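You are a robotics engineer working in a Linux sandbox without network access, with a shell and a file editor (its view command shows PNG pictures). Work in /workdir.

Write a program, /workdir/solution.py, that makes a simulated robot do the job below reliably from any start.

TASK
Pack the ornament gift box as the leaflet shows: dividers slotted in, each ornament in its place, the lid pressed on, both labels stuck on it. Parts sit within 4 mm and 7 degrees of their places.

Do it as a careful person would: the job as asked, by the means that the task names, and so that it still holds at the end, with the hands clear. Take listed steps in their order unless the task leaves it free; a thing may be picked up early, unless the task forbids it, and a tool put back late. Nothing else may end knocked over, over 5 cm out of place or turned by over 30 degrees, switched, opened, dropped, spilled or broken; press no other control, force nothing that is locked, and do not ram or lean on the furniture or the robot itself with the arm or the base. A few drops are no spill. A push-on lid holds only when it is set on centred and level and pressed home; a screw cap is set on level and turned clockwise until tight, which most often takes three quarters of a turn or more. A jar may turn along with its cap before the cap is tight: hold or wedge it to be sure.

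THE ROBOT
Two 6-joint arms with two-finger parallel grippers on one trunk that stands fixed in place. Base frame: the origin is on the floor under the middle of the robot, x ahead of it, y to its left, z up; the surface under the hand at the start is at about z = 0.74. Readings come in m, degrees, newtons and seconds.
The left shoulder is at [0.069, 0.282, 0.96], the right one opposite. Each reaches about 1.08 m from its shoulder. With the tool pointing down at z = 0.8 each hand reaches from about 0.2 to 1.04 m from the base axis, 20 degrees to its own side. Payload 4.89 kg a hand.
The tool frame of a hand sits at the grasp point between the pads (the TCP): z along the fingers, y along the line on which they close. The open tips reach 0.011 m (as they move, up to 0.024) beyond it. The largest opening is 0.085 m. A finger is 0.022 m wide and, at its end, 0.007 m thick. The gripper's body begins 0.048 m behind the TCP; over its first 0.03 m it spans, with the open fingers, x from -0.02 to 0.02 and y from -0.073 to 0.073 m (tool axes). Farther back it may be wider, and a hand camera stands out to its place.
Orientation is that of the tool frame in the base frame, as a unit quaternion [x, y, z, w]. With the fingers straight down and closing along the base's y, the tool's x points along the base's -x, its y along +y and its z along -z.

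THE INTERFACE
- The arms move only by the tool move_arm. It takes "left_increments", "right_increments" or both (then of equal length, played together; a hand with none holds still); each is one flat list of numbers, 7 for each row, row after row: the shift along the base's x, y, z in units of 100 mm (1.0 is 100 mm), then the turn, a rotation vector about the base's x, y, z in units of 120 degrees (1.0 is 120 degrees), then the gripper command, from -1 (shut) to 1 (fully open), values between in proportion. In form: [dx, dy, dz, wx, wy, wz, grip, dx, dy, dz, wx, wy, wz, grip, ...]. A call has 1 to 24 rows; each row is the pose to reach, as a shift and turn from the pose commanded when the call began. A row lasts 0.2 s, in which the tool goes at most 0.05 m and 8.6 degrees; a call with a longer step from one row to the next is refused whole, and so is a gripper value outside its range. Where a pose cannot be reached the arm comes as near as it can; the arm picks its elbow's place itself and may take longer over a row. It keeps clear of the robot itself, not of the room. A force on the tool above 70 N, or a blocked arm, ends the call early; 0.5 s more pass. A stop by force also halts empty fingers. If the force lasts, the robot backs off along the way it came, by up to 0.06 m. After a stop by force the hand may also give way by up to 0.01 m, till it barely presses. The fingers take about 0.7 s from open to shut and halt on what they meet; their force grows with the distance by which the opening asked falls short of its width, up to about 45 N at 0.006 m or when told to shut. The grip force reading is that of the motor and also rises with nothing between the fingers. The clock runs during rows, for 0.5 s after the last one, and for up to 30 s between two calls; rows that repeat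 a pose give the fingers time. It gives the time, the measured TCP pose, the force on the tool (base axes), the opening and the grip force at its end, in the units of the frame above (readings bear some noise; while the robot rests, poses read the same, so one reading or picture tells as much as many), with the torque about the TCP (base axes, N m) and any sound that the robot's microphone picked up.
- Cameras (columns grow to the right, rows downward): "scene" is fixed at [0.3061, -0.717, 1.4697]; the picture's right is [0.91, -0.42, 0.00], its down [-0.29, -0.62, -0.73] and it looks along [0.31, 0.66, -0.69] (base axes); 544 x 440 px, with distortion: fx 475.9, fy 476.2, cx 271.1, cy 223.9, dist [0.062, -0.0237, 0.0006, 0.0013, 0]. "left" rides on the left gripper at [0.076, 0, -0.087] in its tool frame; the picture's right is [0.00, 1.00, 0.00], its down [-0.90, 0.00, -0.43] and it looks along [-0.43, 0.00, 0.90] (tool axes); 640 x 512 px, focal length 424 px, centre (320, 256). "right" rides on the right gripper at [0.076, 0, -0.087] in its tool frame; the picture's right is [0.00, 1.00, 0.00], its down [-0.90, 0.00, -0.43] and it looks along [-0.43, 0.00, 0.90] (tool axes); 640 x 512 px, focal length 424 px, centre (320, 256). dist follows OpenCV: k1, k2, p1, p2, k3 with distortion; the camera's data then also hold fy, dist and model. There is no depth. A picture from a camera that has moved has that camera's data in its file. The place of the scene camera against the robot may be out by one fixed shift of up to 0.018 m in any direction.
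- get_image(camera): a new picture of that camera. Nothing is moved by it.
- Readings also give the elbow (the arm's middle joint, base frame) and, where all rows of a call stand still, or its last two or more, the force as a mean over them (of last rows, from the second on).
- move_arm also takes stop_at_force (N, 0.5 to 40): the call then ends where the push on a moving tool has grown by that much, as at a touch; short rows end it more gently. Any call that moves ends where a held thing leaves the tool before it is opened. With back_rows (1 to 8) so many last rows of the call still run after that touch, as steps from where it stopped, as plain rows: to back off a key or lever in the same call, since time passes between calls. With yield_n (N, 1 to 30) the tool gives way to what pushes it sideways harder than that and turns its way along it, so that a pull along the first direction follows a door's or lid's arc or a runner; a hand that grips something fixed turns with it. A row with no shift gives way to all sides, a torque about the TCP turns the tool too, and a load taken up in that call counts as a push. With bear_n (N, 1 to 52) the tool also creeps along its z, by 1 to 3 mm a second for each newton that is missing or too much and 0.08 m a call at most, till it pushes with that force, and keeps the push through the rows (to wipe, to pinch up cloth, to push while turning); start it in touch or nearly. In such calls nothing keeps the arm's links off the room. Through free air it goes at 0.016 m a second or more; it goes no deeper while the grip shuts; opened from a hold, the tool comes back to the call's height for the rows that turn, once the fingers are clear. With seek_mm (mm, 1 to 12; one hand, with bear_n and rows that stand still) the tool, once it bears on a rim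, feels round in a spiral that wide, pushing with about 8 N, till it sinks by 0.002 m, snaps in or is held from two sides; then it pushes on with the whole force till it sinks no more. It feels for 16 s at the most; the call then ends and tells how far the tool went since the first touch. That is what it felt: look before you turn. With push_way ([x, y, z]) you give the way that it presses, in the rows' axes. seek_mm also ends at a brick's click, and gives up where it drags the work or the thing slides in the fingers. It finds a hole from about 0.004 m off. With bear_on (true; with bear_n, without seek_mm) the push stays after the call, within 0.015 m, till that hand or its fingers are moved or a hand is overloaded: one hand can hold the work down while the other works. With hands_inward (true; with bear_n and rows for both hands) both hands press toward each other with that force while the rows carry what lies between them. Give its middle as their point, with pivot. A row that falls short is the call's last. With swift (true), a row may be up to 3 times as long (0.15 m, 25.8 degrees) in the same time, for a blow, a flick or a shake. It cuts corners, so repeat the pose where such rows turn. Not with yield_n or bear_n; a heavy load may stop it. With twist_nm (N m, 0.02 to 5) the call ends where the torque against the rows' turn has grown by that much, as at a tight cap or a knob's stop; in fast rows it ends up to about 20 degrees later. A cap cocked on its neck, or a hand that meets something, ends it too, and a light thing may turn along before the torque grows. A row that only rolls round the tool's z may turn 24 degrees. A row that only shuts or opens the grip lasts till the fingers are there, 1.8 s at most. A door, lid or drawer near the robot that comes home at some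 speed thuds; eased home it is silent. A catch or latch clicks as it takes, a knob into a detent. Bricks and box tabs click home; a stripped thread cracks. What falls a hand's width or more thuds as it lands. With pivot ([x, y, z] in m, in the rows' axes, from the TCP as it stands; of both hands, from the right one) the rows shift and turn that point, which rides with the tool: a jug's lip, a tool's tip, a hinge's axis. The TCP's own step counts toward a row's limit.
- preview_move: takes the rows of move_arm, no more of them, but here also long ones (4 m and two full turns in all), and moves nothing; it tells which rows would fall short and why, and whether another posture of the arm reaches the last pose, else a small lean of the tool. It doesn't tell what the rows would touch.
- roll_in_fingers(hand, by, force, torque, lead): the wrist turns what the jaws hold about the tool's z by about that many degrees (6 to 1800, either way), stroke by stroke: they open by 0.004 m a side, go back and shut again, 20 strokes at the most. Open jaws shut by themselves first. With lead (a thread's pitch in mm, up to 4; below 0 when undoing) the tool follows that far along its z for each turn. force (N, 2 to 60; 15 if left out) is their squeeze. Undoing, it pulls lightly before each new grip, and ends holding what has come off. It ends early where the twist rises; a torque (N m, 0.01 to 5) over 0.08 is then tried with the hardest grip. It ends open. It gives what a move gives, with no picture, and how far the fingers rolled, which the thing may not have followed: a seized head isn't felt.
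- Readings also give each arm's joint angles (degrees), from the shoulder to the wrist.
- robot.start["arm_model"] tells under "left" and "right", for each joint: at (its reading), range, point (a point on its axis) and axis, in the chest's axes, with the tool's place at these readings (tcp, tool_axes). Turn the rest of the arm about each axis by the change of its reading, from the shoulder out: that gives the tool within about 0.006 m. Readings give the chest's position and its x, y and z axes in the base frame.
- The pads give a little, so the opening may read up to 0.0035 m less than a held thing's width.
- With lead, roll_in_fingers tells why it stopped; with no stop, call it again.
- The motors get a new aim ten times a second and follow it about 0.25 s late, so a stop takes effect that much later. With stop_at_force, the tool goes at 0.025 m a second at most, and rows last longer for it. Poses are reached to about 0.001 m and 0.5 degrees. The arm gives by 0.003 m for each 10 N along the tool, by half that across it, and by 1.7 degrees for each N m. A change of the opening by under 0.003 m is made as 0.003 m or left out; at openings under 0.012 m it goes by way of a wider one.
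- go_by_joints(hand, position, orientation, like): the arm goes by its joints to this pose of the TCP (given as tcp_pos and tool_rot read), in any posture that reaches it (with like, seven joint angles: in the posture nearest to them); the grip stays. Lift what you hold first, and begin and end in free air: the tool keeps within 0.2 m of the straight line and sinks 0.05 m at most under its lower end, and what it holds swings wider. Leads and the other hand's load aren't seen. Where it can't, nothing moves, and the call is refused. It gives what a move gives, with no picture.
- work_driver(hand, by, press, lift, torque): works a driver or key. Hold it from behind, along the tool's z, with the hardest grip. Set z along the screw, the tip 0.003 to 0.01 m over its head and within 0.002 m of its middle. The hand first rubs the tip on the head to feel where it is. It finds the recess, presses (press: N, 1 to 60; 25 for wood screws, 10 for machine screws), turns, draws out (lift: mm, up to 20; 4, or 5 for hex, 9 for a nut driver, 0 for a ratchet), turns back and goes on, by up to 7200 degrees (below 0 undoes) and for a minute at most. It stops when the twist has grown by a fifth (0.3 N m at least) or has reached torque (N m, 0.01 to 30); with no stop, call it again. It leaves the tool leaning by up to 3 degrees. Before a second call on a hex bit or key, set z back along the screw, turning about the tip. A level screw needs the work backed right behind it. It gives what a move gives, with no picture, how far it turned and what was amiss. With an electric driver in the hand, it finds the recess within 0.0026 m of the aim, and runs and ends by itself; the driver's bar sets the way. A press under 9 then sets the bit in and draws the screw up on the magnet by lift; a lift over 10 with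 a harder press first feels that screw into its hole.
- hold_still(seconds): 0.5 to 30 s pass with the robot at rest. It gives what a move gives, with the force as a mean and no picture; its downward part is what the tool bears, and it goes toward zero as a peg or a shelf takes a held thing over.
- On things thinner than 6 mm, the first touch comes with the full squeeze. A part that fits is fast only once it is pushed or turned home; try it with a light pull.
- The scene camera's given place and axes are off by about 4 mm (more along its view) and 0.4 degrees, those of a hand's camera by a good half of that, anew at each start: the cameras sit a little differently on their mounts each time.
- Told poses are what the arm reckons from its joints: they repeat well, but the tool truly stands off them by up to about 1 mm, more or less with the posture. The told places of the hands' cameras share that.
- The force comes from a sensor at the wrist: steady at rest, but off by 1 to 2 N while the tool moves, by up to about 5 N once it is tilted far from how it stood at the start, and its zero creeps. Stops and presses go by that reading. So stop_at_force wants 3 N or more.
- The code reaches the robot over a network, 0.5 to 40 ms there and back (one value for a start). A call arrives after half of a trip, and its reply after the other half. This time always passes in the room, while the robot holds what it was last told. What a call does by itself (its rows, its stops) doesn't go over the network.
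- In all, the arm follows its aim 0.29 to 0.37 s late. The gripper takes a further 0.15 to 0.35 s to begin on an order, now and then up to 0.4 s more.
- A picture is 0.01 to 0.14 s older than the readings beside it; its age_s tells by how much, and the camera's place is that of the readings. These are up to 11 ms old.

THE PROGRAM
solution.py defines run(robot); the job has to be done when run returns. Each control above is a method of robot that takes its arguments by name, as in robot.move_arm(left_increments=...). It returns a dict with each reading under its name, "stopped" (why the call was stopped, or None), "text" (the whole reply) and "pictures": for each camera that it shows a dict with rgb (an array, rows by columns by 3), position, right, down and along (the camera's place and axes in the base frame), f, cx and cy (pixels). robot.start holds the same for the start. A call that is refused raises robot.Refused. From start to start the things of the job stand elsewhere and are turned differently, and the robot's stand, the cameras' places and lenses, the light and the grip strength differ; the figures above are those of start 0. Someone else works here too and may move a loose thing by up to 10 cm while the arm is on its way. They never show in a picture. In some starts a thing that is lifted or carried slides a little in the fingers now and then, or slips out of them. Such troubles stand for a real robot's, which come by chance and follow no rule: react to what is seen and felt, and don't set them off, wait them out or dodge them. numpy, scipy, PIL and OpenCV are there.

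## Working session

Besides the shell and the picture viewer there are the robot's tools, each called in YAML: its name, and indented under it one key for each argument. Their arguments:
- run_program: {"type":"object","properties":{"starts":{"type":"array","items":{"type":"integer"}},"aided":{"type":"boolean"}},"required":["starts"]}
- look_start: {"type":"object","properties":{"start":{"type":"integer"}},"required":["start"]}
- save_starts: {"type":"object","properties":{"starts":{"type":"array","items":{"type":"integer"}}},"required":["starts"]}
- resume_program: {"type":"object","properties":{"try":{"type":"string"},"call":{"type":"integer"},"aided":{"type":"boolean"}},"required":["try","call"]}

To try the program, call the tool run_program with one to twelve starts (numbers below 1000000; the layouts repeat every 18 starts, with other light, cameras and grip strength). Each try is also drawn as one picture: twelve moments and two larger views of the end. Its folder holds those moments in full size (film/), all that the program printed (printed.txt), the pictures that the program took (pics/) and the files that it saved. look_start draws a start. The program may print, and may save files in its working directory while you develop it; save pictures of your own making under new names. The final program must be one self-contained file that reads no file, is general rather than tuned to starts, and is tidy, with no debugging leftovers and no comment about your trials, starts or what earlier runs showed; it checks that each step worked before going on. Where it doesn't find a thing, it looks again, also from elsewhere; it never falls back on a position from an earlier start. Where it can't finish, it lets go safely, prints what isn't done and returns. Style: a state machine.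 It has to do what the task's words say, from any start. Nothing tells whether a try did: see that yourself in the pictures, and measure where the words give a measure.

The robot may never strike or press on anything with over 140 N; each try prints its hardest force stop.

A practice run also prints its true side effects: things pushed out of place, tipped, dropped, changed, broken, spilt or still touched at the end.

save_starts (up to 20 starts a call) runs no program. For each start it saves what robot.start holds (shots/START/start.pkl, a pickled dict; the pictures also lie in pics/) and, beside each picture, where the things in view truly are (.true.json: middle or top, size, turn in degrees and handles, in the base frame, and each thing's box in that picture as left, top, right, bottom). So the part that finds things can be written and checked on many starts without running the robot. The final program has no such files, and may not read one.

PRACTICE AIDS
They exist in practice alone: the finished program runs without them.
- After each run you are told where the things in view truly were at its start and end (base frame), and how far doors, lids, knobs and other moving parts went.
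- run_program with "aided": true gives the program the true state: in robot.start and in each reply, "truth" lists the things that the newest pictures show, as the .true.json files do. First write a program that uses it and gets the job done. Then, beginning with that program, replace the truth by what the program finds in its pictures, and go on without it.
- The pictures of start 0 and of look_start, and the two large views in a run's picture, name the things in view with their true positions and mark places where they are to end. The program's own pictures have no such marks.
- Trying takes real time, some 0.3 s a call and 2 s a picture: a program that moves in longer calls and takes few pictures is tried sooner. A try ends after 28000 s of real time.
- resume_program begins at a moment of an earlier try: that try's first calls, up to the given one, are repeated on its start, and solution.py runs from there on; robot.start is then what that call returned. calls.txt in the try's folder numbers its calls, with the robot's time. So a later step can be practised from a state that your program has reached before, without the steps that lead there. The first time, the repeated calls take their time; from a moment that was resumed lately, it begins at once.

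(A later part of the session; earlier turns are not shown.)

```bash
cd /workdir && cat src/10_geometry.py src/20_view.py src/30_arm.py
```

```text
import itertools
from collections import Counter
from contextlib import suppress
from copy import copy
from dataclasses import dataclass, replace
from enum import Enum
from functools import cached_property, lru_cache

import cv2
import numpy as np
from scipy.ndimage import map_coordinates
from scipy.optimize import least_squares
from scipy.spatial.transform import Rotation

MM = 0.001
UP = np.array([0.0, 0.0, 1.0])
TABLE = 0.74
FLOOR = TABLE + 0.004                       # inside of the tray
RIM = TABLE + 0.044
DOWNWARD = np.diag([-1.0, 1.0, -1.0])       # tool axes at yaw 0
CAMERA_AT = np.array([0.076, 0.0, -0.087])  # in tool axes
CAMERA_ALONG = np.array([-0.431, 0.0, 0.902])


# ------------------------------------------------------------------ geometry

def turn(vector):
    """Rotation matrix of a rotation vector in degrees."""
    return Rotation.from_rotvec(vector, degrees=True).as_matrix()


def spin(yaw):
    return turn([0.0, 0.0, yaw])


def heading(yaw):
    return np.array([np.cos(np.radians(yaw)), np.sin(np.radians(yaw)), 0.0])


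def bearing(vector):
    return float(np.degrees(np.arctan2(vector[1], vector[0])))


def wrap(angle, period=360.0):
    return (angle + period / 2) % period - period / 2


def length(vector):
    return float(np.linalg.norm(vector))


def flat(vector):
    return np.array([vector[0], vector[1], 0.0])


def at_height(point, z):
    return np.array([point[0], point[1], z])


@dataclass
class Frame:
    """Where a thing is: its origin and its turn about the vertical. If it is not level,
    `pitch` lowers its +x end and `roll` turns it about its x."""
    pos: np.ndarray
    yaw: float
    pitch: float = 0.0
    roll: float = 0.0

    @cached_property
    def axes(self):
        return Rotation.from_euler("ZYX", [self.yaw, self.pitch, self.roll], degrees=True).as_matrix()

    def place(self, local):
        return self.pos + np.asarray(local, float) @ self.axes.T

    def local(self, point):
        return (np.asarray(point) - self.pos) @ self.axes

    def moved(self, change):
        """Changed by (dx, dy, dyaw[, dz, dpitch, droll]), in millimetres and degrees."""
        dx, dy, dyaw, dz, dpitch, droll = np.r_[change, np.zeros(6 - len(change))]
        return Frame(self.pos + MM * np.array([dx, dy, dz]), self.yaw + dyaw, self.pitch + dpitch, self.roll + droll)


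def frame_from(pos, axes):
    return Frame(np.array(pos, float), *Rotation.from_matrix(axes).as_euler("ZYX", degrees=True))


def tip_reach(opening):
    """How far the finger tips stand out beyond the TCP."""
    return float(np.interp(opening, [0.0, 0.02, 0.035, 0.05, 0.065, 0.085],
                           [0.024, 0.0238, 0.0227, 0.0207, 0.0176, 0.011]))


def corners(xs, ys, zs):
    return np.array(list(itertools.product(xs, ys, zs)), float)


# ------------------------------------------------------------------ pictures

class View:
    """A picture of a hand camera, with that camera's place."""

    def __init__(self, picture, opening, mount, grey=None):
        self.grey = grey
        self.rgb = picture["rgb"].astype(np.float32)
        self.f = picture["f"]
        self.centre = np.array([picture["cx"], picture["cy"]])
        self.told_pos = np.array(picture["position"], float)
        axes = np.column_stack([picture["right"], picture["down"], picture["along"]])
        self.told_axes = Rotation.from_matrix(axes).as_matrix()
        self.remount(mount)
        self.clear = self._beside_fingers(opening)
        self.smooth = cv2.GaussianBlur(self.rgb, (0, 0), 0.7)

    def remount(self, mount):
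        """Applies the camera's error on its mount: shift (mm) and turn (degrees)."""
        self.pos = self.told_pos + self.told_axes @ mount[:3] * MM
        self.axes = self.told_axes @ turn(mount[3:])

    def _beside_fingers(self, opening):
        tool_to_camera = np.array([[0.0, 1.0, 0.0], [-0.902, 0.0, -0.431], CAMERA_ALONG])
        tip, half = tip_reach(opening), opening / 2
        pad = corners((-0.011, 0.011), (half, half + 0.013), (tip - 0.04, tip))
        links = np.vstack([corners((-0.014, 0.014), (half, half + 0.03), (tip - 0.04,)),
                           corners((-0.02, 0.02), (0.02, 0.07), (-0.07,))])
        hidden = np.zeros(self.rgb.shape[:2], np.uint8)
        for part, side in itertools.product((pad, links), (1, -1)):
            seen = (part * [1, side, 1] - CAMERA_AT) @ tool_to_camera.T
            pixels = self.centre + self.f * seen[:, :2] / seen[:, 2:]
            cv2.fillConvexPoly(hidden, cv2.convexHull(pixels.astype(np.int32)), 1)
        hidden = cv2.dilate(hidden, np.ones((25, 25), np.uint8))
        hidden[:3], hidden[-3:], hidden[:, :3], hidden[:, -3:] = 1, 1, 1, 1
        return hidden == 0

    def project(self, points):
        seen = (np.asarray(points) - self.pos) @ self.axes
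        return self.centre + self.f * seen[..., :2] / np.maximum(seen[..., 2:], 1e-3)

    def rays(self, pixels):
        offsets = (np.asarray(pixels, float) - self.centre) / self.f
        rays = np.concatenate([offsets, np.ones_like(offsets[..., :1])], -1) @ self.axes.T
        return rays / np.linalg.norm(rays, axis=-1, keepdims=True)

    def on_level(self, pixels, z):
        rays = self.rays(pixels)
        return self.pos + rays * (z - self.pos[2]) / np.minimum(rays[..., 2:], -1e-3)

    def lookup(self, image, pixels):
        """Values of the nearest pixels; outside the picture, those of its border."""
        columns = np.clip(np.rint(pixels[..., 0]), 0, image.shape[1] - 1).astype(int)
        rows = np.clip(np.rint(pixels[..., 1]), 0, image.shape[0] - 1).astype(int)
        return image[rows, columns]

    def sees(self, points):
        return self.lookup(self.clear, self.project(points))

    def sample(self, image, pixels):
        pixels = np.asarray(pixels, np.float32)
        grid = pixels.reshape(len(pixels), -1, 2)
        values = cv2.remap(image, grid[..., 0], grid[..., 1], cv2.INTER_LINEAR,
                           borderMode=cv2.BORDER_REPLICATE)
        return values.reshape(pixels.shape[:-1] + image.shape[2:])

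    def scale(self, point):
        """Pixels to a metre at a point."""
        return self.f / ((point - self.pos) @ self.axes[:, 2])

    @cached_property
    def colours(self):
        """Masks of the colours that stand out from both the grey table and kraft card."""
        logs = np.log(self.smooth + 4) - self.grey
        warm, blue = logs[..., 0] - logs[..., 1], logs[..., 2] - logs[..., 1]
        redness, light = warm + 0.8 * blue, logs.max(-1)
        return {"red": redness > 0.55,
                "brown": (redness > 0.11) & (redness <= 0.55) & (blue < -0.1),
                "gold": (redness < -0.15) & (warm > 0.06),
                "green": (redness < -0.13) & (warm <= 0.06) & (light < -0.25),
                "lime": (redness < -0.13) & (warm <= 0.06) & (light > 0.1),
                "olive": (redness < -0.13) & (light <= 0.1),
                "kraft": (np.abs(redness) < 0.11) & (blue < -0.14),
                "silver": (np.abs(warm) < 0.13) & (np.abs(blue) < 0.2)}


def table_grey(views):
    """The logarithm of the bare table's colour, as one camera sees it."""
    spots = corners(np.arange(0.35, 0.95, 0.005), np.arange(-0.5, 0.55, 0.005), (TABLE,))
    logs = np.vstack([np.log(v.lookup(v.smooth, v.project(spots[v.sees(spots)])) + 4) for v in views])
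    coolness = logs[:, 2] - logs[:, 0]
    return np.median(logs[np.abs(coolness - np.percentile(coolness, 85)) < 0.08], 0)

# ------------------------------------------------------------------ arms

class Trouble(Exception):
    """A step did not go as planned."""


@dataclass
class Pose:
    """A tool pose. At `yaw` the hand camera looks that way and the fingers close across it;
    `lean` tips the fingers toward a level direction by its length in degrees."""
    pos: np.ndarray
    yaw: float
    lean: tuple = (0.0, 0.0, 0.0)

    @cached_property
    def axes(self):
        return turn([self.lean[1], -self.lean[0], 0.0]) @ spin(self.yaw) @ DOWNWARD

    def shifted(self, shift):
        return replace(self, pos=self.pos + shift)

    def raised(self, height):
        return self.shifted(height * UP)

    def at_height(self, z):
        return replace(self, pos=at_height(self.pos, z))

    def backed(self, distance):
        return self.shifted(-distance * self.axes[:, 2])

    def toward(self, other, share):
        return Pose(self.pos + share * (other.pos - self.pos), self.yaw + share * (other.yaw - self.yaw),
                    np.add(self.lean, share * np.subtract(other.lean, self.lean)))


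def pose_from(pos, axes, yaw_near):
    tilt = np.degrees(np.arccos(np.clip(-axes[2, 2], -1, 1)))
    lean = flat(axes[:, 2]) * tilt / (length(axes[:2, 2]) + 1e-9)
    upright = turn([-lean[1], lean[0], 0.0]) @ axes
    return Pose(np.array(pos, float), yaw_near + wrap(bearing(-upright[:, 0]) - yaw_near), lean)


def aimed(target, yaw, distance, lean=(0.0, 0.0, 0.0)):
    """The pose from which the hand camera looks straight at a target."""
    pose = Pose(np.zeros(3), yaw, lean)
    return pose.shifted(target - pose.axes @ (CAMERA_AT + distance * CAMERA_ALONG))


def tips_at(point, yaw, lean=(0.0, 0.0, 0.0), opening=0.0):
    """The pose that has the middle between the finger tips at a point."""
    return Pose(np.array(point, float), yaw, lean).backed(tip_reach(opening))


def steps_between(start, end, step, angle):
    """Poses from after `start` to `end`, no farther apart than that step and angle."""
    change = np.degrees(Rotation.from_matrix(end.axes @ start.axes.T).magnitude())
    count = int(max(length(end.pos - start.pos) / step, max(change, abs(end.yaw - start.yaw)) / angle)) + 1
    return [start.toward(end, (k + 1) / count) for k in range(count)]


@lru_cache(maxsize=None)
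def hand_spheres(opening):
    """The hand as rows of x, y, z and radius in tool axes, a safety margin included."""
    tip, half = tip_reach(opening), opening / 2
    section = [(0, 0), (6.5, 0), (6.5, 6), (13, 8), (13, 16), (0, 12), (13, 26), (13, 36), (24, 44)]
    finger = [(x, half + y * MM, tip - z * MM, 0.002) for x in span(0.011, 0.0055) for y, z in section]
    knuckle = [(x, y, z, 0.012) for x in (-0.011, 0.011) for y, z in (
        (half + 0.02, -0.026), (0.038 + 0.3 * opening, -0.045), (0.053 + 0.13 * opening, -0.064), (0.015, -0.055))]
    side = np.array(finger + knuckle)
    return np.vstack([side, side * [1, -1, 1, 1], (0, 0, -0.1, 0.048), (0, 0, -0.14, 0.048), (0, 0, -0.19, 0.05),
                      (0.082, 0, -0.1, 0.034), (0.05, 0, -0.12, 0.03), (-0.035, 0, -0.098, 0.032)])


class Arm:
    """One arm with its gripper and camera."""
    UPPER, FORE, SIDE_STEP, WRIST, HAND = 0.425, 0.392, 0.134, 0.1, 0.242

    def __init__(self, robot, name):
        self.robot, self.name = robot, name
        self.side = 1.0 if name == "left" else -1.0
        self.base = np.array([0.06, 0.42 * self.side, 0.96])
        self.reading = robot.start
        self.partner = None
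        self.mount = np.zeros(6)
        self.grey = None
        self.asked = 0.085
        self.load = None        # while it carries something: spheres round that, in tool axes
        self.park = Pose(np.array([0.4, 0.35 if name == "left" else -0.46, 1.08]), 0.0)
        self.pose = pose_from(*self._measured(), 0.0)

    def _measured(self):
        quaternion = self.reading[self.name + "_tool_rot"]
        return np.array(self.reading[self.name + "_tcp_pos"]), Rotation.from_quat(quaternion).as_matrix()

    @property
    def opening(self):
        return self.reading[self.name + "_gripper_width"]

    @property
    def force(self):
        return np.array(self.reading[self.name + "_ft_force"])

    @property
    def actual(self):
        return pose_from(*self._measured(), self.pose.yaw)

    @property
    def holds(self):
        """Whether something keeps the fingers apart."""
        return self.opening > self.asked + 0.0009

    def outward(self, point):
        """The direction from the arm's base to a point."""
        return bearing(np.asarray(point) - self.base)

    def unwound(self, pose):
        """The same pose, its yaw counted as the wrist has to turn to it."""
        return replace(pose, yaw=self.outward(pose.pos) + wrap(pose.yaw - self.outward(pose.pos)))

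    def joints(self, pose):
        """Elbow, forearm's end and the two wrist joints at a pose; None if it is out of range."""
        axes = pose.axes
        hand_root = pose.pos - self.HAND * axes[:, 2]
        radius = length(flat(hand_root - self.base))
        if radius < 0.25:
            return None
        ahead = heading(self.outward(hand_root) + self.side * np.degrees(np.arcsin(self.SIDE_STEP / radius)))
        left = np.cross(UP, ahead)
        link = np.cross(axes[:, 2], left)
        if length(link) < 0.3:
            return None
        link /= length(link)
        roll = np.degrees(np.arctan2(np.cross(axes[:, 0], link) @ axes[:, 2], -link @ axes[:, 0]))
        wrist = hand_root - self.WRIST * link
        forearm_end = wrist + self.side * self.SIDE_STEP * left
        reach = forearm_end - self.base
        distance = length(reach)
        if not 0.17 < distance < self.UPPER + self.FORE - 0.005 or abs(roll) > 170:
            return None
        bend = np.arccos((self.UPPER ** 2 + distance ** 2 - self.FORE ** 2) / (2 * self.UPPER * distance))
        rise = np.arctan2(reach[2], reach @ ahead) + bend
        elbow = self.base + self.UPPER * (np.cos(rise) * ahead + np.sin(rise) * UP)
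        return elbow, forearm_end, wrist, hand_root

    def spheres(self, pose, opening):
        """Forearm, hand and load at a pose, as rows of centre and radius; None if out of range."""
        joints = self.joints(pose)
        if joints is None:
            return None
        elbow, forearm_end, wrist, hand_root = joints
        links = np.vstack([np.linspace(elbow, forearm_end, 5), wrist, hand_root])
        hand = hand_spheres(round(opening, 3))
        hand = hand if self.load is None else np.vstack([hand, self.load])
        return np.vstack([np.c_[links, np.full(len(links), 0.07)],
                          np.c_[pose.pos + hand[:, :3] @ pose.axes.T, hand[:, 3]]])

    def _rows(self, poses, opening):
        rows = []
        for pose in poses:
            change = Rotation.from_matrix(pose.axes @ self.pose.axes.T).as_rotvec(degrees=True)
            rows += [*(pose.pos - self.pose.pos) / 0.1, *change / 120, np.clip(opening / 0.0425 - 1, -1, 1)]
        return {self.name + "_increments": [float(value) for value in rows]}

    def _play(self, poses, opening, **options):
        """One call with a row for each pose. Returns why it stopped early, or None."""
        self.reading = self.partner.reading = self.robot.move_arm(**self._rows(poses, opening), **options)
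        start, stopped = self.pose, self.reading["stopped"]
        self.pose, self.asked = poses[-1], opening
        if stopped:
            self.partner.pose, self.pose = self.partner.actual, self.actual
        if stopped and "on the row's line" in stopped:
            self.pose = min(steps_between(start, poses[-1], 0.0002, 5), key=self.distance)
        return stopped

    def distance(self, pose):
        return length(pose.pos - self.reading[self.name + "_tcp_pos"])

    def reaches(self, *poses):
        """Whether the robot says that it can go through these poses."""
        path = [self.pose, *poses]
        rows = [row for a, b in zip(path, path[1:]) for row in steps_between(a, b, 0.4, 60)]
        try:
            return "every row is in reach" in self.robot.preview_move(**self._rows(rows, self.asked))["text"]
        except self.robot.Refused:
            return False

    def follow(self, *poses, step=0.045, opening=None, rest=1, **options):
        """Goes through the poses in straight lines. Returns why it stopped early, or None."""
        path = [self.pose, *poses]
        rows = [row for a, b in zip(path, path[1:]) for row in steps_between(a, b, step, 7.5)] + path[-1:] * rest
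        while rows:
            part, rows = rows[:22], rows[22:]
            stopped = self._play(part, self.asked if opening is None else opening, **options)
            if stopped and "left the tool" in stopped and (self.load is None or self.holds):
                nearest = min(range(len(part)), key=lambda k: length(part[k].pos - self.pose.pos)
                              + 0.002 * abs(part[k].yaw - self.pose.yaw))
                rows = steps_between(self.pose, part[nearest], step, 7.5) + part[nearest + 1:] + rows
            elif stopped:
                return stopped
        return None

    def go(self, *poses, **options):
        """As `follow`, where nothing should be in the way."""
        stopped = self.follow(*poses, **options)
        if not stopped and self.distance(self.pose) > 0.002:
            stopped = self.follow(self.pose)
        if not stopped and self.distance(self.pose) > 0.002:
            self.pose = self.actual
            stopped = self.follow(poses[-1], step=0.01)
        if stopped:
            raise Trouble(f"the {self.name} arm {stopped.split(';')[0]}")
        if self.distance(self.pose) > 0.004:
            self.pose = self.actual
            raise Trouble(f"the {self.name} arm fell short")

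    def touch(self, pose, force, step=0.004):
        """Goes slowly to a pose; True if it met something with that force on the way."""
        stopped = self.follow(pose, step=step, rest=0, stop_at_force=force)
        if stopped and "force" not in stopped:
            raise Trouble(f"the {self.name} arm {stopped.split(';')[0]}")
        return bool(stopped)

    def bear_down(self, force):
        """Presses down with that force until this hand is next moved."""
        self._play([self.pose] * 5, self.asked, bear_n=force, bear_on=True, push_way=[0.0, 0.0, -1.0])

    def grip(self, opening):
        """Sets the fingers; opening them ends the carrying of a load."""
        if opening > self.asked:
            self.load = None
        self._play([self.pose] * 2, opening)

    def squeeze(self, opening, pose):
        """Closes the fingers on something at a pose and waits until they have come to rest."""
        for _ in range(6):
            before = self.opening
            if not self._play(steps_between(self.pose, pose, 0.004, 5)[:20] + [pose], opening) \
                    and abs(self.opening - before) < 0.0004:
                return

    def look(self):
        picture = self.robot.get_image(camera=self.name)["pictures"][self.name]
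        return View(picture, self.opening, self.mount, self.grey)


@dataclass
class Hold:
    """How a thing sits in the fingers: the tool's pose in the thing's own frame."""
    tool: Pose

    @staticmethod
    def of(frame, pose):
        return Hold(pose_from(frame.local(pose.pos), frame.axes.T @ pose.axes, pose.yaw - frame.yaw))

    def pose(self, arm, frame):
        """The tool's pose with the thing at a frame."""
        return arm.unwound(pose_from(frame.place(self.tool.pos), frame.axes @ self.tool.axes, 0.0))

    def frame(self, pose):
        """Where the thing is, with the tool at a pose."""
        axes = pose.axes @ self.tool.axes.T
        return frame_from(pose.pos - axes @ self.tool.pos, axes)

    def load(self, points, radius):
        """Spheres round these points of the thing, in tool axes."""
        return np.c_[(np.asarray(points) - self.tool.pos) @ self.tool.axes, np.full(len(points), radius)]
```

```bash
cd /workdir && cat src/40_bench.py src/70_run.py
```

```text
# ------------------------------------------------------------------ the workplace

CRUISE = 0.88
OPEN = 0.085
WORLD = Frame(np.zeros(3), 0.0)


def block(frame, middle, half, rounding=0.0, rise=0.0):
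    """An obstacle: a box with rounded edges, its +x end raised by `rise` degrees."""
    return np.r_[frame.place(middle), (spin(frame.yaw) @ turn([0.0, -rise, 0.0])).ravel(), half, rounding]


def clearance(blocks, spheres):
    """The least gap between some blocks and some spheres."""
    if spheres is None:
        return -np.inf
    local = (spheres[:, :3] - blocks[:, None, :3]) @ blocks[:, 3:12].reshape(-1, 3, 3)
    beyond = np.abs(local) - blocks[:, None, 12:15]
    distance = np.linalg.norm(np.maximum(beyond, 0), axis=-1) + np.minimum(beyond.max(-1), 0)
    return float((distance - blocks[:, 15:] - spheres[:, 3]).min())


class Bench:
    """The two arms and all that is known of the table."""
    SURVEY = [("right", 0.55, -0.36), ("left", 0.48, 0.3), ("left", 0.86, 0.3),
              ("right", 0.88, -0.36), ("right", 0.82, -0.03), ("right", 0.48, -0.03)]

    def __init__(self, robot):
        self.arms = {name: Arm(robot, name) for name in ("left", "right")}
        self.arm = self.arms["right"]       # the one at work
        self.arm.partner, self.arms["left"].partner = self.arms["left"], self.arm
        self.tray = self.rack = self.leaflet = self.dispenser = self.lid = self.left_wall = None
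        self.racked = list(RACK)
        self.slotted = []                   # half length and place of the dividers in the tray
        self.things = []                    # ornaments that are not packed
        self.packed = []                    # places in the tray that are filled
        self.views = []                     # of the last survey
        self.surveys = 0
        self.label_turn = None              # which way round the labels go on

    # ---- obstacles

    def leaflet_block(self):
        return block(self.leaflet, LEAFLET_RISE / 2 + (0.05, 0, -0.031), (0.157, 0.212, 0.06), rise=58.3)

    def room(self, arm, other_at=None):
        """The tall obstacles for an arm; the other arm is parked unless its pose is given."""
        other = arm.partner
        spheres = other.spheres(other_at or other.park, 0.0)
        return np.array([block(WORLD, (0.0, 0, 0.4), (0.15, 0.6, 0.41)), self.leaflet_block(),
                         block(WORLD, (0.6, self.left_wall + 0.5, 1), (1, 0.5, 1)),
                         block(self.leaflet, (0.7, 0, 0), (0.5, 1, 1))]
                        + [block(WORLD, s[:3], (0, 0, 0), s[3]) for s in spheres if s[3] > 0.01])

    def dividers(self, but=None):
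        """Frame, half sizes and middle of the dividers that stand in the rack or the tray."""
        return ([(self.rack, (slot[0], 0.0015, 0.018), (0, slot[1], -0.018)) for slot in self.racked if slot is not but]
                + [(self.in_tray(place), (half, 0.0015, 0.018), (0, 0, -0.018)) for half, place in self.slotted])

    def clutter(self, but=None, level=TABLE):
        """The table, taken to be at that level, and the low things on it."""
        blocks = [block(WORLD, (0.6, 0, level - 0.101), (1, 1, 0.1)),
                  block(self.dispenser, (-0.012, 0, -0.02), (0.04, 0.06, 0.02)),
                  block(self.rack, (0, 0, -0.035), (0.053, 0.044, 0.007)),
                  block(self.tray, (0, 0, -0.042), (0.112, 0.082, 0.001))]
        blocks += [block(frame, middle, half) for frame, half, middle in self.dividers(but)]
        blocks += [block(self.tray, (x, 0, -0.022), (0.0015, 0.082, 0.022)) for x in (-0.1105, 0.1105)]
        blocks += [block(self.tray, (0, y, -0.022), (0.112, 0.0015, 0.022)) for y in (-0.0805, 0.0805)]
        if self.lid and self.lid is not but:
            blocks += [block(self.lid, (0, 0, -0.015), (0.114, 0.084, 0.015)), block(self.lid, (0, 0, 0), (0, 0, 0), 0.024)]
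        for thing in self.things + [Thing(kind, self.in_tray(place)) for kind, place in self.packed]:
            half = SHAPES[thing.kind].half
            if thing is not but:
                blocks.append(block(thing.frame, (0, 0, 0), (max(half[0] - 0.75 * half[1], 0) * (thing.kind not in BALLS), 0, 0), half[1]))
        return np.array(blocks)

    def known_lines(self):
        """The ends of the edges of the tray, the rack and the dividers that stand in them."""
        boxes = [(self.tray, (0.112, 0.082, 0.022), (0, 0, -0.022)), (self.tray, (0.109, 0.079, 0.02), (0, 0, -0.02)),
                 (self.rack, (0.053, 0.044, 0.007), (0, 0, -0.035))]
        boxes += [(self.rack, (0.053, 0.002, 0.0), (0, y, -0.028)) for _, y in RACK]
        return np.array([frame.place([edge.start, edge.end]) for frame, half, middle in boxes + self.dividers()
                         for edge in box_edges(np.array(half), middle)])

    def in_tray(self, place):
        """The frame at (x, y, height over the tray's floor, yaw) of the tray."""
        return Frame(at_height(self.tray.place((place[0], place[1], 0.0)), FLOOR + place[2]), self.tray.yaw + place[3])

    # ---- moving

    def route(self, arm, goal, blocks, start=None):
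        """Poses that take an arm clear over the table to a goal; None if there are none."""
        start = start or arm.pose

        def gap(pose):
            return clearance(blocks, arm.spheres(pose, arm.asked))

        def is_free(a, b):
            return all(gap(pose) >= least for pose in steps_between(a, b, 0.025, 15))

        def ways_up(pose):
            raised = [pose.at_height(max(pose.pos[2], z)).shifted(-pull * heading(arm.outward(pose.pos)))
                      for z, pull in ((CRUISE, 0), (CRUISE, 0.03), (CRUISE, 0.07), (0.95, 0), (0.95, 0.1), (1.03, 0.18))]
            return (top for top in raised if is_free(pose, top))

        least = min(0.0, gap(goal), max(gap(start), -0.05)) - MM
        if least == -np.inf:
            return None
        for via in ([], [arm.park.at_height(0.98).shifted((0.1, -0.1 * arm.side, 0))]):
            for first in ways_up(start):
                for last in ways_up(goal):
                    path = [first, *via, last]
                    if all(is_free(a, b) for a, b in zip(path, path[1:])):
                        return path + [goal]
        return None

    def make_way(self, arm):
        """Parks the other arm."""
        other = arm.partner
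        if length(other.pose.pos - other.park.pos) > 0.01:
            self.travel(other, other.park, arm.pose)

    def travel(self, arm, goal, other_at=None, **options):
        """Takes an arm to a pose, after parking the other one unless that stays at `other_at`."""
        if other_at is None:
            self.make_way(arm)
        self.arm = arm
        path = self.route(arm, goal, np.vstack([self.room(arm, other_at), self.clutter()]))
        if path is None:
            raise Trouble(f"the {arm.name} arm has no free way")
        arm.go(*path, **options)

    def is_free(self, arm, poses, opening, blocks):
        return all(clearance(blocks, arm.spheres(pose, opening)) >= 0 for pose in poses)

    def nearer_first(self, point):
        return sorted(self.arms.values(), key=lambda arm: length(arm.base - point) - 0.1 * (arm is self.arm))

    # ---- looking

    def viewpoints(self, arm, point, distance, slant=0.0, yaws=None):
        """Free poses from which an arm sees a point; first those that look down at it with that slant."""
        blocks = np.vstack([self.room(arm), self.clutter()])
        yaws = arm.outward(point) + span(150, 30) if yaws is None else yaws
        choices = [(abs(25 + pitch - slant) + 0.06 * abs(yaw - arm.pose.yaw), yaw, pitch)
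                   for yaw in yaws for pitch in (-22, -10, 0, 12, 25, 38)]
        for _, yaw, pitch in sorted(choices):
            pose = arm.unwound(aimed(point, yaw, distance, pitch * heading(yaw)))
            if self.is_free(arm, [pose], OPEN, blocks):
                yield pose

    def look_at(self, point, distance=0.22, arm=None, **options):
        """A close picture of a point, taken with an empty hand."""
        for arm in [arm] if arm else self.nearer_first(point):
            for pose in self.viewpoints(arm, point, distance, **options):
                if self.route(arm, pose, self.room(arm)):
                    self.travel(arm, pose, opening=OPEN, rest=2)
                    return arm.look()
        raise Trouble("no arm can look there")

    def look_round(self, point):
        """Slanting pictures of a point from four sides, as far as the arms can go."""
        arm, views = self.nearer_first(point)[0], []
        for yaw in arm.outward(point) + np.array([-135, -45, 45, 135]):
            with suppress(Trouble):
                views.append(self.look_at(point, 0.32, arm, slant=28, yaws=yaw + span(30, 15)))
        return views

    def survey(self):
        """Pictures of the whole table from high up, each time from somewhat other places."""
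        shift = 0.05 * heading(140 * self.surveys) * (self.surveys > 0)
        views = {name: [] for name in self.arms}
        for arm in (self.arm, self.arm.partner):
            if self.rack:
                self.travel(arm, arm.park, arm.partner.pose)
            arm.go(arm.pose.at_height(max(arm.pose.pos[2], 1.08)), opening=0.0 if self.surveys % 2 else OPEN)
        for (name, x, y), (next_name, *_) in zip(self.SURVEY, self.SURVEY[1:] + self.SURVEY[1:2]):
            arm = self.arms[name]
            poses = [aimed((x, y, TABLE) + shift * (1, 0.4, 0), 0.0, 0.48, (lean, 0.0, 0.0)) for lean in range(-20, 20, 4)]
            arm.go(next(pose for pose in poses if arm.joints(pose.raised(0.01))), rest=2)
            views[name].append(arm.look())
            if name != next_name:
                arm.go(arm.park)
        for name, arm in self.arms.items():
            arm.grey = table_grey(views[name]) if arm.grey is None else arm.grey
            for view in views[name]:
                view.grey = arm.grey
        self.views = views["right"] + views["left"]
        self.surveys += 1

    def is_ornament(self, thing, view):
        """Not if it is printed on the leaflet, off the table, the lid's bow or already packed."""
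        pos = thing.frame.pos
        sight = np.c_[np.linspace(view.pos, pos, 40), np.zeros(40)]
        taken = [self.in_tray(place).pos for _, place in self.packed]
        taken += [view.on_level(view.project(self.lid.pos + 0.012 * UP), pos[2])] if self.lid else []
        return (clearance(self.leaflet_block()[None], sight) > 0 and pos[1] < self.left_wall
                and -0.62 < self.leaflet.local(pos)[0] < 0.2 and all(length(flat(pos - p)) > 0.02 for p in taken))

    def note(self, view):
        """Brings the list of ornaments up to date with a picture."""
        spotted = [thing for thing in spot_ornaments(view) if self.is_ornament(thing, view)]

        def same(a, b):
            reach = SHAPES[a.kind].half[0] * (0.8 if max(a.blur, b.blur) > 1 else 0.3) + 0.012
            return SHAPES[a.kind].colour == SHAPES[b.kind].colour and length(flat(a.frame.pos - b.frame.pos)) < reach

        for old in list(self.things):
            new = next((thing for thing in spotted if same(old, thing)), None)
            if new and new.blur > old.blur + 0.1:
                spotted.remove(new)
            elif new or (view.sees(old.extent()).all() and length(view.pos - old.frame.pos) < old.blur + 0.1):
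                self.things.remove(old)
        self.things += spotted

    def track_tray(self, *views, reach=0.005):
        """Measures the tray anew; False unless the pictures show it about where it was."""
        _, frame = home_in(views, TRAY_FINE, self.tray, reach, 400 * reach)
        share, frame = fit_outline(views, TRAY_FINE, frame, both_ways=True)
        if share > 0.3:
            self.tray = frame
        return share > 0.3

    def measure_tray(self, arm):
        """Measures the tray from straight above, with an empty hand."""
        if not self.track_tray(self.look_at(self.tray.pos, 0.28, arm, slant=10)):
            self.refind_tray(arm)

    def refind_tray(self, arm):
        """Looks for the tray round its last place, with whatever the hand holds."""
        views = []
        for pose in itertools.islice(self.viewpoints(arm, self.tray.pos, 0.36, slant=15), 0, 8, 4):
            self.travel(arm, pose, rest=2)
            views.append(arm.look())
        spots = self.tray.pos + corners(span(0.14, 0.01), span(0.14, 0.01), (0.0,))
        score, frame = scan(views, TRAY_ROUGH, spots, self.tray.yaw + span(85, 5), 0.01)
        if score < 0.3:
            raise Trouble("the tray is not to be seen")
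        self.tray = fit_outline(views, TRAY_FINE, home_in(views, TRAY_FINE, frame, 0.004, 2.0)[1])[1]

    def free_spots(self):
        """Bare places on the table where a thing can be put down for a while."""
        spots = corners(np.arange(max(0.34, self.leaflet.pos[0] - 0.52), 0.85, 0.03), np.arange(-0.4, 0.4, 0.03), (TABLE,))
        around = corners(span(0.045, 0.015), span(0.045, 0.015), (0.0,))
        blocks = np.vstack([self.clutter()[1:], self.leaflet_block()])
        bare = []
        for spot in spots:
            kraft = [v.lookup(v.colours["kraft"], v.project(spot + around)).mean()
                     for v in self.views if v.sees(spot + around).all()]
            gap = clearance(blocks, np.r_[spot + 0.015 * UP, 0.0][None])
            if kraft and min(kraft) < 0.03 and gap > 0.065:
                bare.append((length(spot - self.tray.pos) - 4 * min(gap, 0.1), tuple(spot)))
        return [np.array(spot) for _, spot in sorted(bare)]


# ------------------------------------------------------------------ the state machine

PATIENCE = {State.SEARCH: 3, State.SET_ASIDE: 4, State.RECOVER: 5}      # visits to a state within one step


def agenda(bench):
    """The steps in the leaflet's order."""
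    ornaments = [("pine cone", "cone", 83.7, 24.8, 0), ("yarn ball", "yarn", 84, -24.8, 0),
                 ("gold bauble", "gold", 84, -61.3, 0), ("red bauble", "red", 84, 61.3, 0),
                 ("cinnamon bundle", "cinnamon", 0, 60.4, 0), ("berry sprig", "sprig", 0, 21.7, 0)]
    return [Survey(bench),
            Divider(bench, "the long divider", RACK[0], 0.0),
            Divider(bench, "the first short divider", RACK[1], 0.0573),
            Divider(bench, "the second short divider", RACK[2], -0.0573),
            *(Ornament(bench, f"the {which} {name}", kind, sign * x, sign * y, yaw + 90 - 90 * sign)
              for name, kind, x, y, yaw in ornaments for which, sign in (("first", 1), ("second", -1))),
            Lid(bench),
            Label(bench, "the price label", 0),
            Label(bench, "the caution label", 1)]


def carry_out(step):
    """Runs a step from state to state. Returns why it could not be done, or None."""
    state, visits, reason = State.FIND, Counter(), "it was not found"
    while state is not State.DONE:
        visits[state] += 1
        if visits[state] > PATIENCE.get(state, 10):
            return reason
        try:
            state = getattr(step, state.value)()
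        except Trouble as trouble:
            reason, state = str(trouble), State.RECOVER
            print(f"{step.name}: {reason}")
    return step.flaw


def run(robot):
    bench = Bench(robot)
    steps, undone = agenda(bench), []
    while steps:
        step = steps.pop(0)
        reason = carry_out(step)
        if reason:
            undone.append(f"{step.name} ({reason})")
            with suppress(Trouble):
                step.let_go()
            if step.vital:
                undone += [later.name for later in steps]
                break
    for arm in (bench.arm, bench.arm.partner):
        with suppress(Trouble):
            if arm.pose.pos[2] < arm.park.pos[2] - 0.05:
                bench.travel(arm, arm.park, arm.partner.pose)
    print("Not done: " + "; ".join(undone) if undone else "The box is packed.")
```

```bash
cd /workdir && cat src/55_ornament.py
```

```text
@dataclass
class Push:
    """A push across a cell, in millimetres: with the back of the shut fingers, or with one pad of the open hand."""
    start: float            # y of the pushing face
    end: float
    height: float = 3.0     # of the finger tip over the tray's floor
    opening: float = 0.0
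    lean: float = 0.0


@dataclass
class Way:
    """How one kind of ornament is handled, in millimetres. The cells leave no room for the fingers
    round its place, so it is set down beside it and pushed, or let go from a little higher."""
    width: float            # between the pads
    squeeze: float          # the opening asked for
    release: float
    depth: float            # of the finger tips beyond its middle
    along: tuple            # places along it where it can be gripped
    down_y: float           # where it is set down
    drop: float = 0.0
    push: Push = None


WAYS = {
    "cone": Way(29.6, 26.6, 32, 5, (-4,), 32, push=Push(49.5, 39.3)),
    "yarn": Way(31, 23, 37, 4, (0,), 33.5, push=Push(52, 40.8)),
    "gold": Way(35, 32, 37, 4.5, (0,), 60.9, drop=28),
    "red": Way(35, 32, 37, 4.5, (0,), 60.9, drop=28),
    "cinnamon": Way(28, 24, 31, 5, (0, 15, -15, 28, -28), 49.5, push=Push(32, 48.2)),
    "sprig": Way(25, 22, 31.5, 1, (0, -12, 12), 29.6, drop=7.5, push=Push(45, 34.7, 21, 65, 12)),
}
CAP_TILT = 50.0


class Ornament(Step):
    """Puts one ornament of a kind in its place: x, y (mm) and yaw in the tray."""
    vital = False

    def __init__(self, bench, name, kind, x, y, yaw):
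        super().__init__(bench, name)
        self.kind, self.shape, self.way = kind, SHAPES[kind], WAYS[kind]
        self.place_in_tray = (x * MM, y * MM, self.shape.rest, yaw)
        self.thing = self.cap = self.view = None
        self.lying = None       # where it is thought to lie in its cell
        self.pushed_to = None

    # ---- finding it

    def measure(self, views, frame, any_way=False, **plays):
        """Its frame near a rough one; None if nothing fits there."""
        turns = {"cone": np.arange(0, 360, 45), "sprig": (0, 180)}.get(self.kind, (0,)) if any_way else (0,)
        share, frame = max((fit_ornament(views, self.kind, frame.moved((0, 0, t)), **plays) for t in turns),
                           key=lambda fit: fit[0])
        if self.kind == "sprig":
            berries, by_berries = match_berries(views, frame)
            if berries > 0.45:
                across = by_berries.local(frame.pos)[1]
                frame = Frame(by_berries.place((0, across * (abs(across) > 0.003), 0)), by_berries.yaw)
        return frame if share > 0.5 else None

    def find(self):
        bench = self.bench
        likely = [t for t in bench.things if t.kind == self.kind
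                  or (SHAPES[t.kind].colour == self.shape.colour and t.blur > 0.3)]
        if not likely:
            return State.SEARCH
        wanted = min(likely, key=lambda t: (t.kind != self.kind) + length(t.frame.pos - bench.tray.pos))
        bench.things.remove(wanted)
        self.view = bench.look_at(wanted.frame.pos)
        bench.note(self.view)
        near = [t for t in bench.things if t.kind == self.kind and length(t.frame.pos - wanted.frame.pos) < 0.04]
        if not near:
            return State.FIND
        self.thing = min(near, key=lambda t: t.blur + length(t.frame.pos - wanted.frame.pos))
        start = self.view.on_level(self.view.project(self.thing.frame.pos), TABLE + 0.002 + self.shape.rest)
        frame = self.measure([self.view], Frame(start, self.thing.frame.yaw), True, z_play=0.3)
        if frame is None:
            bench.things.remove(self.thing)
            return State.FIND
        self.thing.frame = frame
        self.cap = self.look_for_cap() if self.kind in BAUBLES else None
        return State.PICK

    def look_for_cap(self):
        """The direction of a bauble's cap: seen from above or else from the sides. None if it does not show."""
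        bench, views, low = self.bench, [self.view], (0.0, None)
        centre, arm = self.thing.frame.pos, bench.arm
        cap = find_cap(self.view, self.kind, centre)
        for yaw in arm.outward(centre) + np.array([0, 80, 155, -155, -80]):
            if cap is not None or low[0] > 0.2:
                break
            pose = next(bench.viewpoints(arm, centre, 0.17, 63, yaw + span(15, 15)), None)
            if pose and self.can_go(arm, pose):
                bench.travel(arm, pose, rest=2)
                views.append(arm.look())
                centre = (self.measure(views, self.thing.frame, z_play=3) or self.thing.frame).pos
                cap, low = find_cap(views[-1], self.kind, centre), find_low_cap(views, centre)
        return low[1] if cap is None and low[0] > 0.06 else cap

    # ---- choosing a grip

    def holding(self, twist, lean=(0.0, 0.0, 0.0), along=0.0, depth=None):
        depth = self.way.depth if depth is None else depth
        return Hold(Pose(np.array([along * MM, 0.0, 0.0]), twist, lean).backed(tip_reach(self.way.width * MM) - depth * MM))

    def upright_grips(self, arm, frame, cap):
        """Picks after which the hand can put it straight down in the tray, each with its hold."""
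        if cap is not None:
            first = np.cross(cap, (1.0, 0.01, 0.0) if cap[2] > 0.99 else UP)
            for angle, twist in itertools.product(range(0, 360, 15), (0, 180)):
                across = turn(cap * angle) @ first / length(first)
                hold = self.holding(twist)
                axes = np.column_stack([np.cross(across, cap), across, cap]) @ turn([0.0, -CAP_TILT, 0.0])
                pick = pose_from(frame.pos + axes @ hold.tool.pos, axes @ hold.tool.axes, 0.0)
                if length(pick.lean) < 58 and abs(across[2]) < 0.3:
                    yield arm.unwound(pick), hold
        else:
            for along, twist in itertools.product(self.way.along, (0, 180)):
                hold = self.holding(twist, along=along)
                for yaw in range(0, 360, 15) if self.kind in BALLS else (0,):
                    yield hold.pose(arm, frame.moved((0, 0, yaw))), hold

    def openings(self):
        return 2 * self.shape.half[1] + np.array([0.016, 0.008])

    def set_down(self, turned=0.0):
        x, y, z, yaw = self.place_in_tray
        return self.bench.in_tray((x, np.sign(y) * self.way.down_y * MM, z + self.way.drop * MM, yaw + turned))

    def plan_direct(self, frame, cap):
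        bench = self.bench
        clutter = bench.clutter(self.thing, max(TABLE, frame.pos[2] - self.shape.rest))
        for arm in bench.nearer_first(frame.pos):
            room, moves, ends = bench.room(arm), [], {}
            blocks = np.vstack([room, clutter])
            for (pick, hold), turned in itertools.product(self.upright_grips(arm, frame, cap),
                                                          (0, 180) if self.kind == "cinnamon" else (0,)):
                put = hold.pose(arm, self.set_down(turned))
                key = tuple(np.r_[put.pos, put.yaw].round(4))
                if key not in ends:
                    around = [put.shifted(y * heading(put.yaw + 90)) for y in (-0.035, 0.035)]
                    ends[key] = bench.is_free(arm, around + [put.at_height(CRUISE)], 0.03, room)
                for opening in self.openings() if ends[key] else ():
                    gap = self.grasp_gap(arm, pick, opening, self.way.width * MM, blocks)
                    if gap >= 0:
                        turns = abs(pick.yaw - arm.outward(pick.pos)) + abs(put.yaw - arm.outward(put.pos))
                        cost = 0.00002 * turns + 0.3 * abs(hold.tool.pos[0]) - opening - min(gap, 0.006)
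                        moves.append((cost, len(moves), Move(arm, pick, opening, hold, turn=turned), put))
                        break
            for _, _, move, put in sorted(moves)[:6]:
                if self.can_go(arm, move.pick.backed(0.05), put.at_height(CRUISE)):
                    return move
        return None

    def any_grips(self):
        """All grips with which it can be moved, the plainest first: the hold as the fingers come down and as they
        have closed, the opening that this takes in addition, and how far a finger may give way on the table."""
        leans = [np.zeros(3)] + [size * heading(way) for size in (12, 22, 32, 40, 48) for way in range(0, 360, 30)]
        twists = range(0, 360, 30) if self.kind in BALLS else (0, 180)
        for skew, depth, give in ((0, 4, 0), (0, 0, 0), (25, 3, 0), (-25, 3, 0), (45, 2, 0), (-45, 2, 0), (0, -1, 5.5)):
            for lean, along, twist in itertools.product(leans, self.way.along, twists):
                if not (skew and self.kind in BALLS):
                    yield (self.holding(twist + skew, lean, along, depth),
                           self.holding(twist, lean @ spin(skew), along, depth),
                           0.036 * np.tan(np.radians(abs(skew))), give * MM)

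    def plan_aside(self):
        """A move to a free place on the table; if it can be, one from where it can be taken straight to the tray."""
        bench, frame, width = self.bench, self.thing.frame, self.way.width * MM
        clutter = bench.clutter(self.thing, max(TABLE, frame.pos[2] - self.shape.rest))
        spots = bench.free_spots()
        spots = spots[:3] + spots[3::max(1, len(spots) // 8)]
        arms = [(arm, np.vstack([bench.room(arm), clutter]), np.vstack([bench.room(arm), bench.clutter(self.thing)]))
                for arm in bench.nearer_first(frame.pos)]
        halfway = None
        for (taking, hold, wider, give), (arm, here, there) in itertools.product(self.any_grips(), arms):
            pick = taking.pose(arm, frame)
            holds = [self.holding(0, (pitch, 0.0, 0.0)) for pitch in (0, 18, -45)] if self.kind in BALLS else [hold]
            if self.cap is not None:
                least = 0.35 if halfway else min(0.35, self.cap[2] - 0.03)
                holds = [held for held in holds if held.tool.axes[2] @ pick.axes.T @ self.cap > least]
            opening = holds and arm.joints(pick) and next(
                (o for o in self.openings() + wider if self.grasp_gap(arm, pick.backed(give), o, width, here) >= 0), None)
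            if not opening or not self.can_go(arm, pick.backed(0.05)):
                continue
            for held, spot, yaw in itertools.product(holds, spots, span(135, 45)):
                aside = Frame(spot + self.shape.rest * UP, arm.outward(spot) + yaw - held.tool.yaw)
                put = held.pose(arm, aside)
                cap = None if self.cap is None else put.axes @ pick.axes.T @ self.cap
                if (self.grasp_gap(arm, put.backed(1.2 * give), self.way.release * MM + 0.004, width, there) >= 0
                        and self.can_go(arm, pick.backed(0.05), put.backed(0.05))):
                    halfway = halfway or Move(arm, pick, opening, held, aside)
                    if cap is not None and cap[2] < 0.35:
                        break
                    if self.plan_direct(aside, cap):
                        return Move(arm, pick, opening, held, aside)
        return halfway

    # ---- moving it

    def pick(self):
        planned = self.thing.frame
        self.move = move = self.plan_direct(planned, self.cap) or self.plan_aside()
        if move is None:
            raise Trouble("no arm can take it")
        view = self.hover()
        frame = self.measure([self.view, view], planned, z_play=3)
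        again = frame and self.measure([view], frame, z_play=0.01)
        if again is None or length(again.pos - frame.pos) > 0.003 or length(flat(frame.pos - planned.pos)) > 0.005:
            self.bench.note(view)
            return State.FIND
        frame = Frame(frame.pos, planned.yaw) if self.kind in BALLS else frame
        move.pick = Hold.of(planned, move.pick).pose(move.arm, frame)
        reach = self.shape.half[0] - self.shape.half[1]
        self.come_down()
        self.take(self.way.squeeze * MM, (0.018, 0.04), np.linspace((-reach, 0, 0), (reach, 0, 0), 5), 0.02)
        self.bench.things.remove(self.thing)
        self.lift()
        return State.SET_ASIDE if move.aside else State.PLACE

    def set_aside(self):
        bench, move, arm = self.bench, self.move, self.move.arm
        put = move.hold.pose(arm, move.aside)
        bench.travel(arm, put.raised(0.035))
        if not arm.holds:
            raise Trouble("it has slipped out of the fingers")
        arm.touch(put, 4)
        arm.grip(self.way.release * MM + 0.004)
        arm.go(put.backed(0.05), step=0.012, rest=0)
        bench.things.append(Thing(self.kind, move.aside))
        return State.FIND

    def place(self):
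        move, arm = self.move, self.move.arm
        if move.aside:
            return State.SET_ASIDE
        view = self.show_tray(move.hold.pose(arm, self.set_down(move.turn)).at_height(CRUISE - 0.02))
        expected = move.hold.frame(arm.actual)
        share, frame = fit_ornament([view], self.kind, expected, yaw_play=0.3, z_play=0.01)
        slide = expected.local(frame.pos)[0]
        if share > 0.8 and abs(slide) > 0.005 and self.kind not in BAUBLES:
            move.hold = Hold.of(Frame(expected.place((slide, 0, 0)), expected.yaw), arm.actual)
        put = move.hold.pose(arm, self.set_down(move.turn))
        arm.go(put.at_height(RIM + 0.045), rest=0)
        return self.lower(put)

    def lower(self, put):
        """Sets it down in its cell and draws the hand out."""
        arm = self.move.arm
        if arm.touch(put, 4) and arm.pose.pos[2] > put.pos[2] + (0.005 if self.way.drop else 0.012):
            raise Trouble("it met something on the way down")
        arm.grip(self.way.release * MM)
        arm.go(put.at_height(RIM + 0.04), step=0.008, rest=0)
        self.lying, self.pushed_to = self.set_down().moved((0, 0, 0, -self.way.drop)), None
        return State.CHECK

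    # ---- bringing it to its exact place

    def error(self):
        """How far it lies from its place: along the cell and outward (mm), and turned (degrees)."""
        goal = self.bench.in_tray(self.place_in_tray)
        along, across, _ = (self.lying.pos - goal.pos) @ spin(self.bench.tray.yaw) / MM
        turned = 0.0 if self.kind in BALLS else wrap(self.lying.yaw - goal.yaw)
        return along, across * np.sign(self.place_in_tray[1]), turned

    def check(self):
        bench = self.bench
        if self.lying is None:
            return State.FIND
        view = bench.look_at(self.lying.pos + 0.3 * flat(bench.tray.pos - self.lying.pos), 0.25, self.move.arm)
        before = bench.tray
        if not bench.track_tray(view):
            bench.refind_tray(bench.arm)
            self.lying = Frame(bench.tray.place(before.local(self.lying.pos)), self.lying.yaw + bench.tray.yaw - before.yaw)
            return State.CHECK
        bench.note(view)
        frame = self.measure([view], self.lying, z_play=0.01)
        if frame is None or length(frame.pos - self.lying.pos) > 0.02:
            self.lying = None
            return State.FIND
        self.lying = frame
        bench.things = [t for t in bench.things if SHAPES[t.kind].colour != self.shape.colour
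                        or (np.abs(frame.local(t.frame.pos)) > self.shape.half)[:2].any()]
        along, across, turned = self.error()
        if self.way.push and (self.is_short() or self.is_off_line()):
            return State.CORRECT
        bench.packed.append((self.kind, self.place_in_tray))
        self.judge(np.hypot(along, across), turned)
        return State.DONE

    def is_short(self):
        push = self.way.push
        return self.error()[1] * np.sign(push.start - push.end) > 1.8

    def is_off_line(self):
        """Whether a push would not do, and there is still room for the fingers round it."""
        along, across, turned = self.error()
        near_set_down = abs(across + abs(self.place_in_tray[1]) / MM - self.way.down_y) < 3
        return near_set_down and (abs(along) > 2.2 or abs(turned) > 6)

    def correct(self):
        return self.shift() if self.is_off_line() else self.push()

    def shift(self):
        """Takes it again where it lies and sets it down in line with its place."""
        move, arm = self.move, self.move.arm
        along, _, turned = self.error()
        move.hold = self.holding(round(move.hold.tool.yaw / 180) * 180, along=min(self.way.along, key=abs))
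        put = move.hold.pose(arm, self.set_down(move.turn))
        pick = replace(put, yaw=put.yaw + turned).shifted(along * MM * heading(self.bench.tray.yaw))
        self.bench.travel(arm, pick.at_height(RIM + 0.04), opening=self.way.release * MM, rest=3)
        if arm.touch(pick, 5) and arm.pose.pos[2] > pick.pos[2] + 0.004:
            raise Trouble("the fingers met something beside it")
        arm.squeeze(self.way.squeeze * MM, arm.pose)
        arm.go(pick.raised(0.003), put.raised(0.003), step=0.002)
        return self.lower(put)

    def push(self):
        """Pushes it across its cell; a further push goes as much farther as is still missing."""
        arm, push = self.move.arm, self.way.push
        x, y, _, yaw = self.place_in_tray
        direction, across = np.sign(push.end - push.start), self.error()[1]
        end = push.end if self.pushed_to is None else self.pushed_to - across
        start = push.start if push.opening else end + across - 3 * direction
        outward = np.sign(y) * heading(self.bench.tray.yaw + 90)

        def pose(face):
            at = self.bench.in_tray((x + self.way.along[0] * MM * np.cos(np.radians(yaw)),
                                     np.sign(y) * face * MM, push.height * MM, 0))
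            down = self.move.hold.tool.yaw + self.set_down(self.move.turn).yaw
            hand = arm.unwound(tips_at(at.pos, down, push.lean * direction * outward, push.opening * MM))
            sideways = hand.axes[:, 1] * np.sign(hand.axes[:, 1] @ outward) * direction
            return hand.shifted(sideways * MM * (push.opening / 2 if push.opening else -13))

        self.bench.travel(arm, pose(start).backed(0.045), opening=push.opening * MM, rest=4)
        if arm.touch(pose(start), 5) and arm.pose.pos[2] > pose(start).pos[2] + 0.004:
            raise Trouble("the fingers met something beside it")
        arm.go(pose(end), step=0.001)
        arm.go(pose(end - direction), pose(end - direction).backed(0.05), step=0.012, rest=0)
        self.lying, self.pushed_to = self.lying.moved((*(-across * outward[:2]), 0)), end
        return State.CHECK
```

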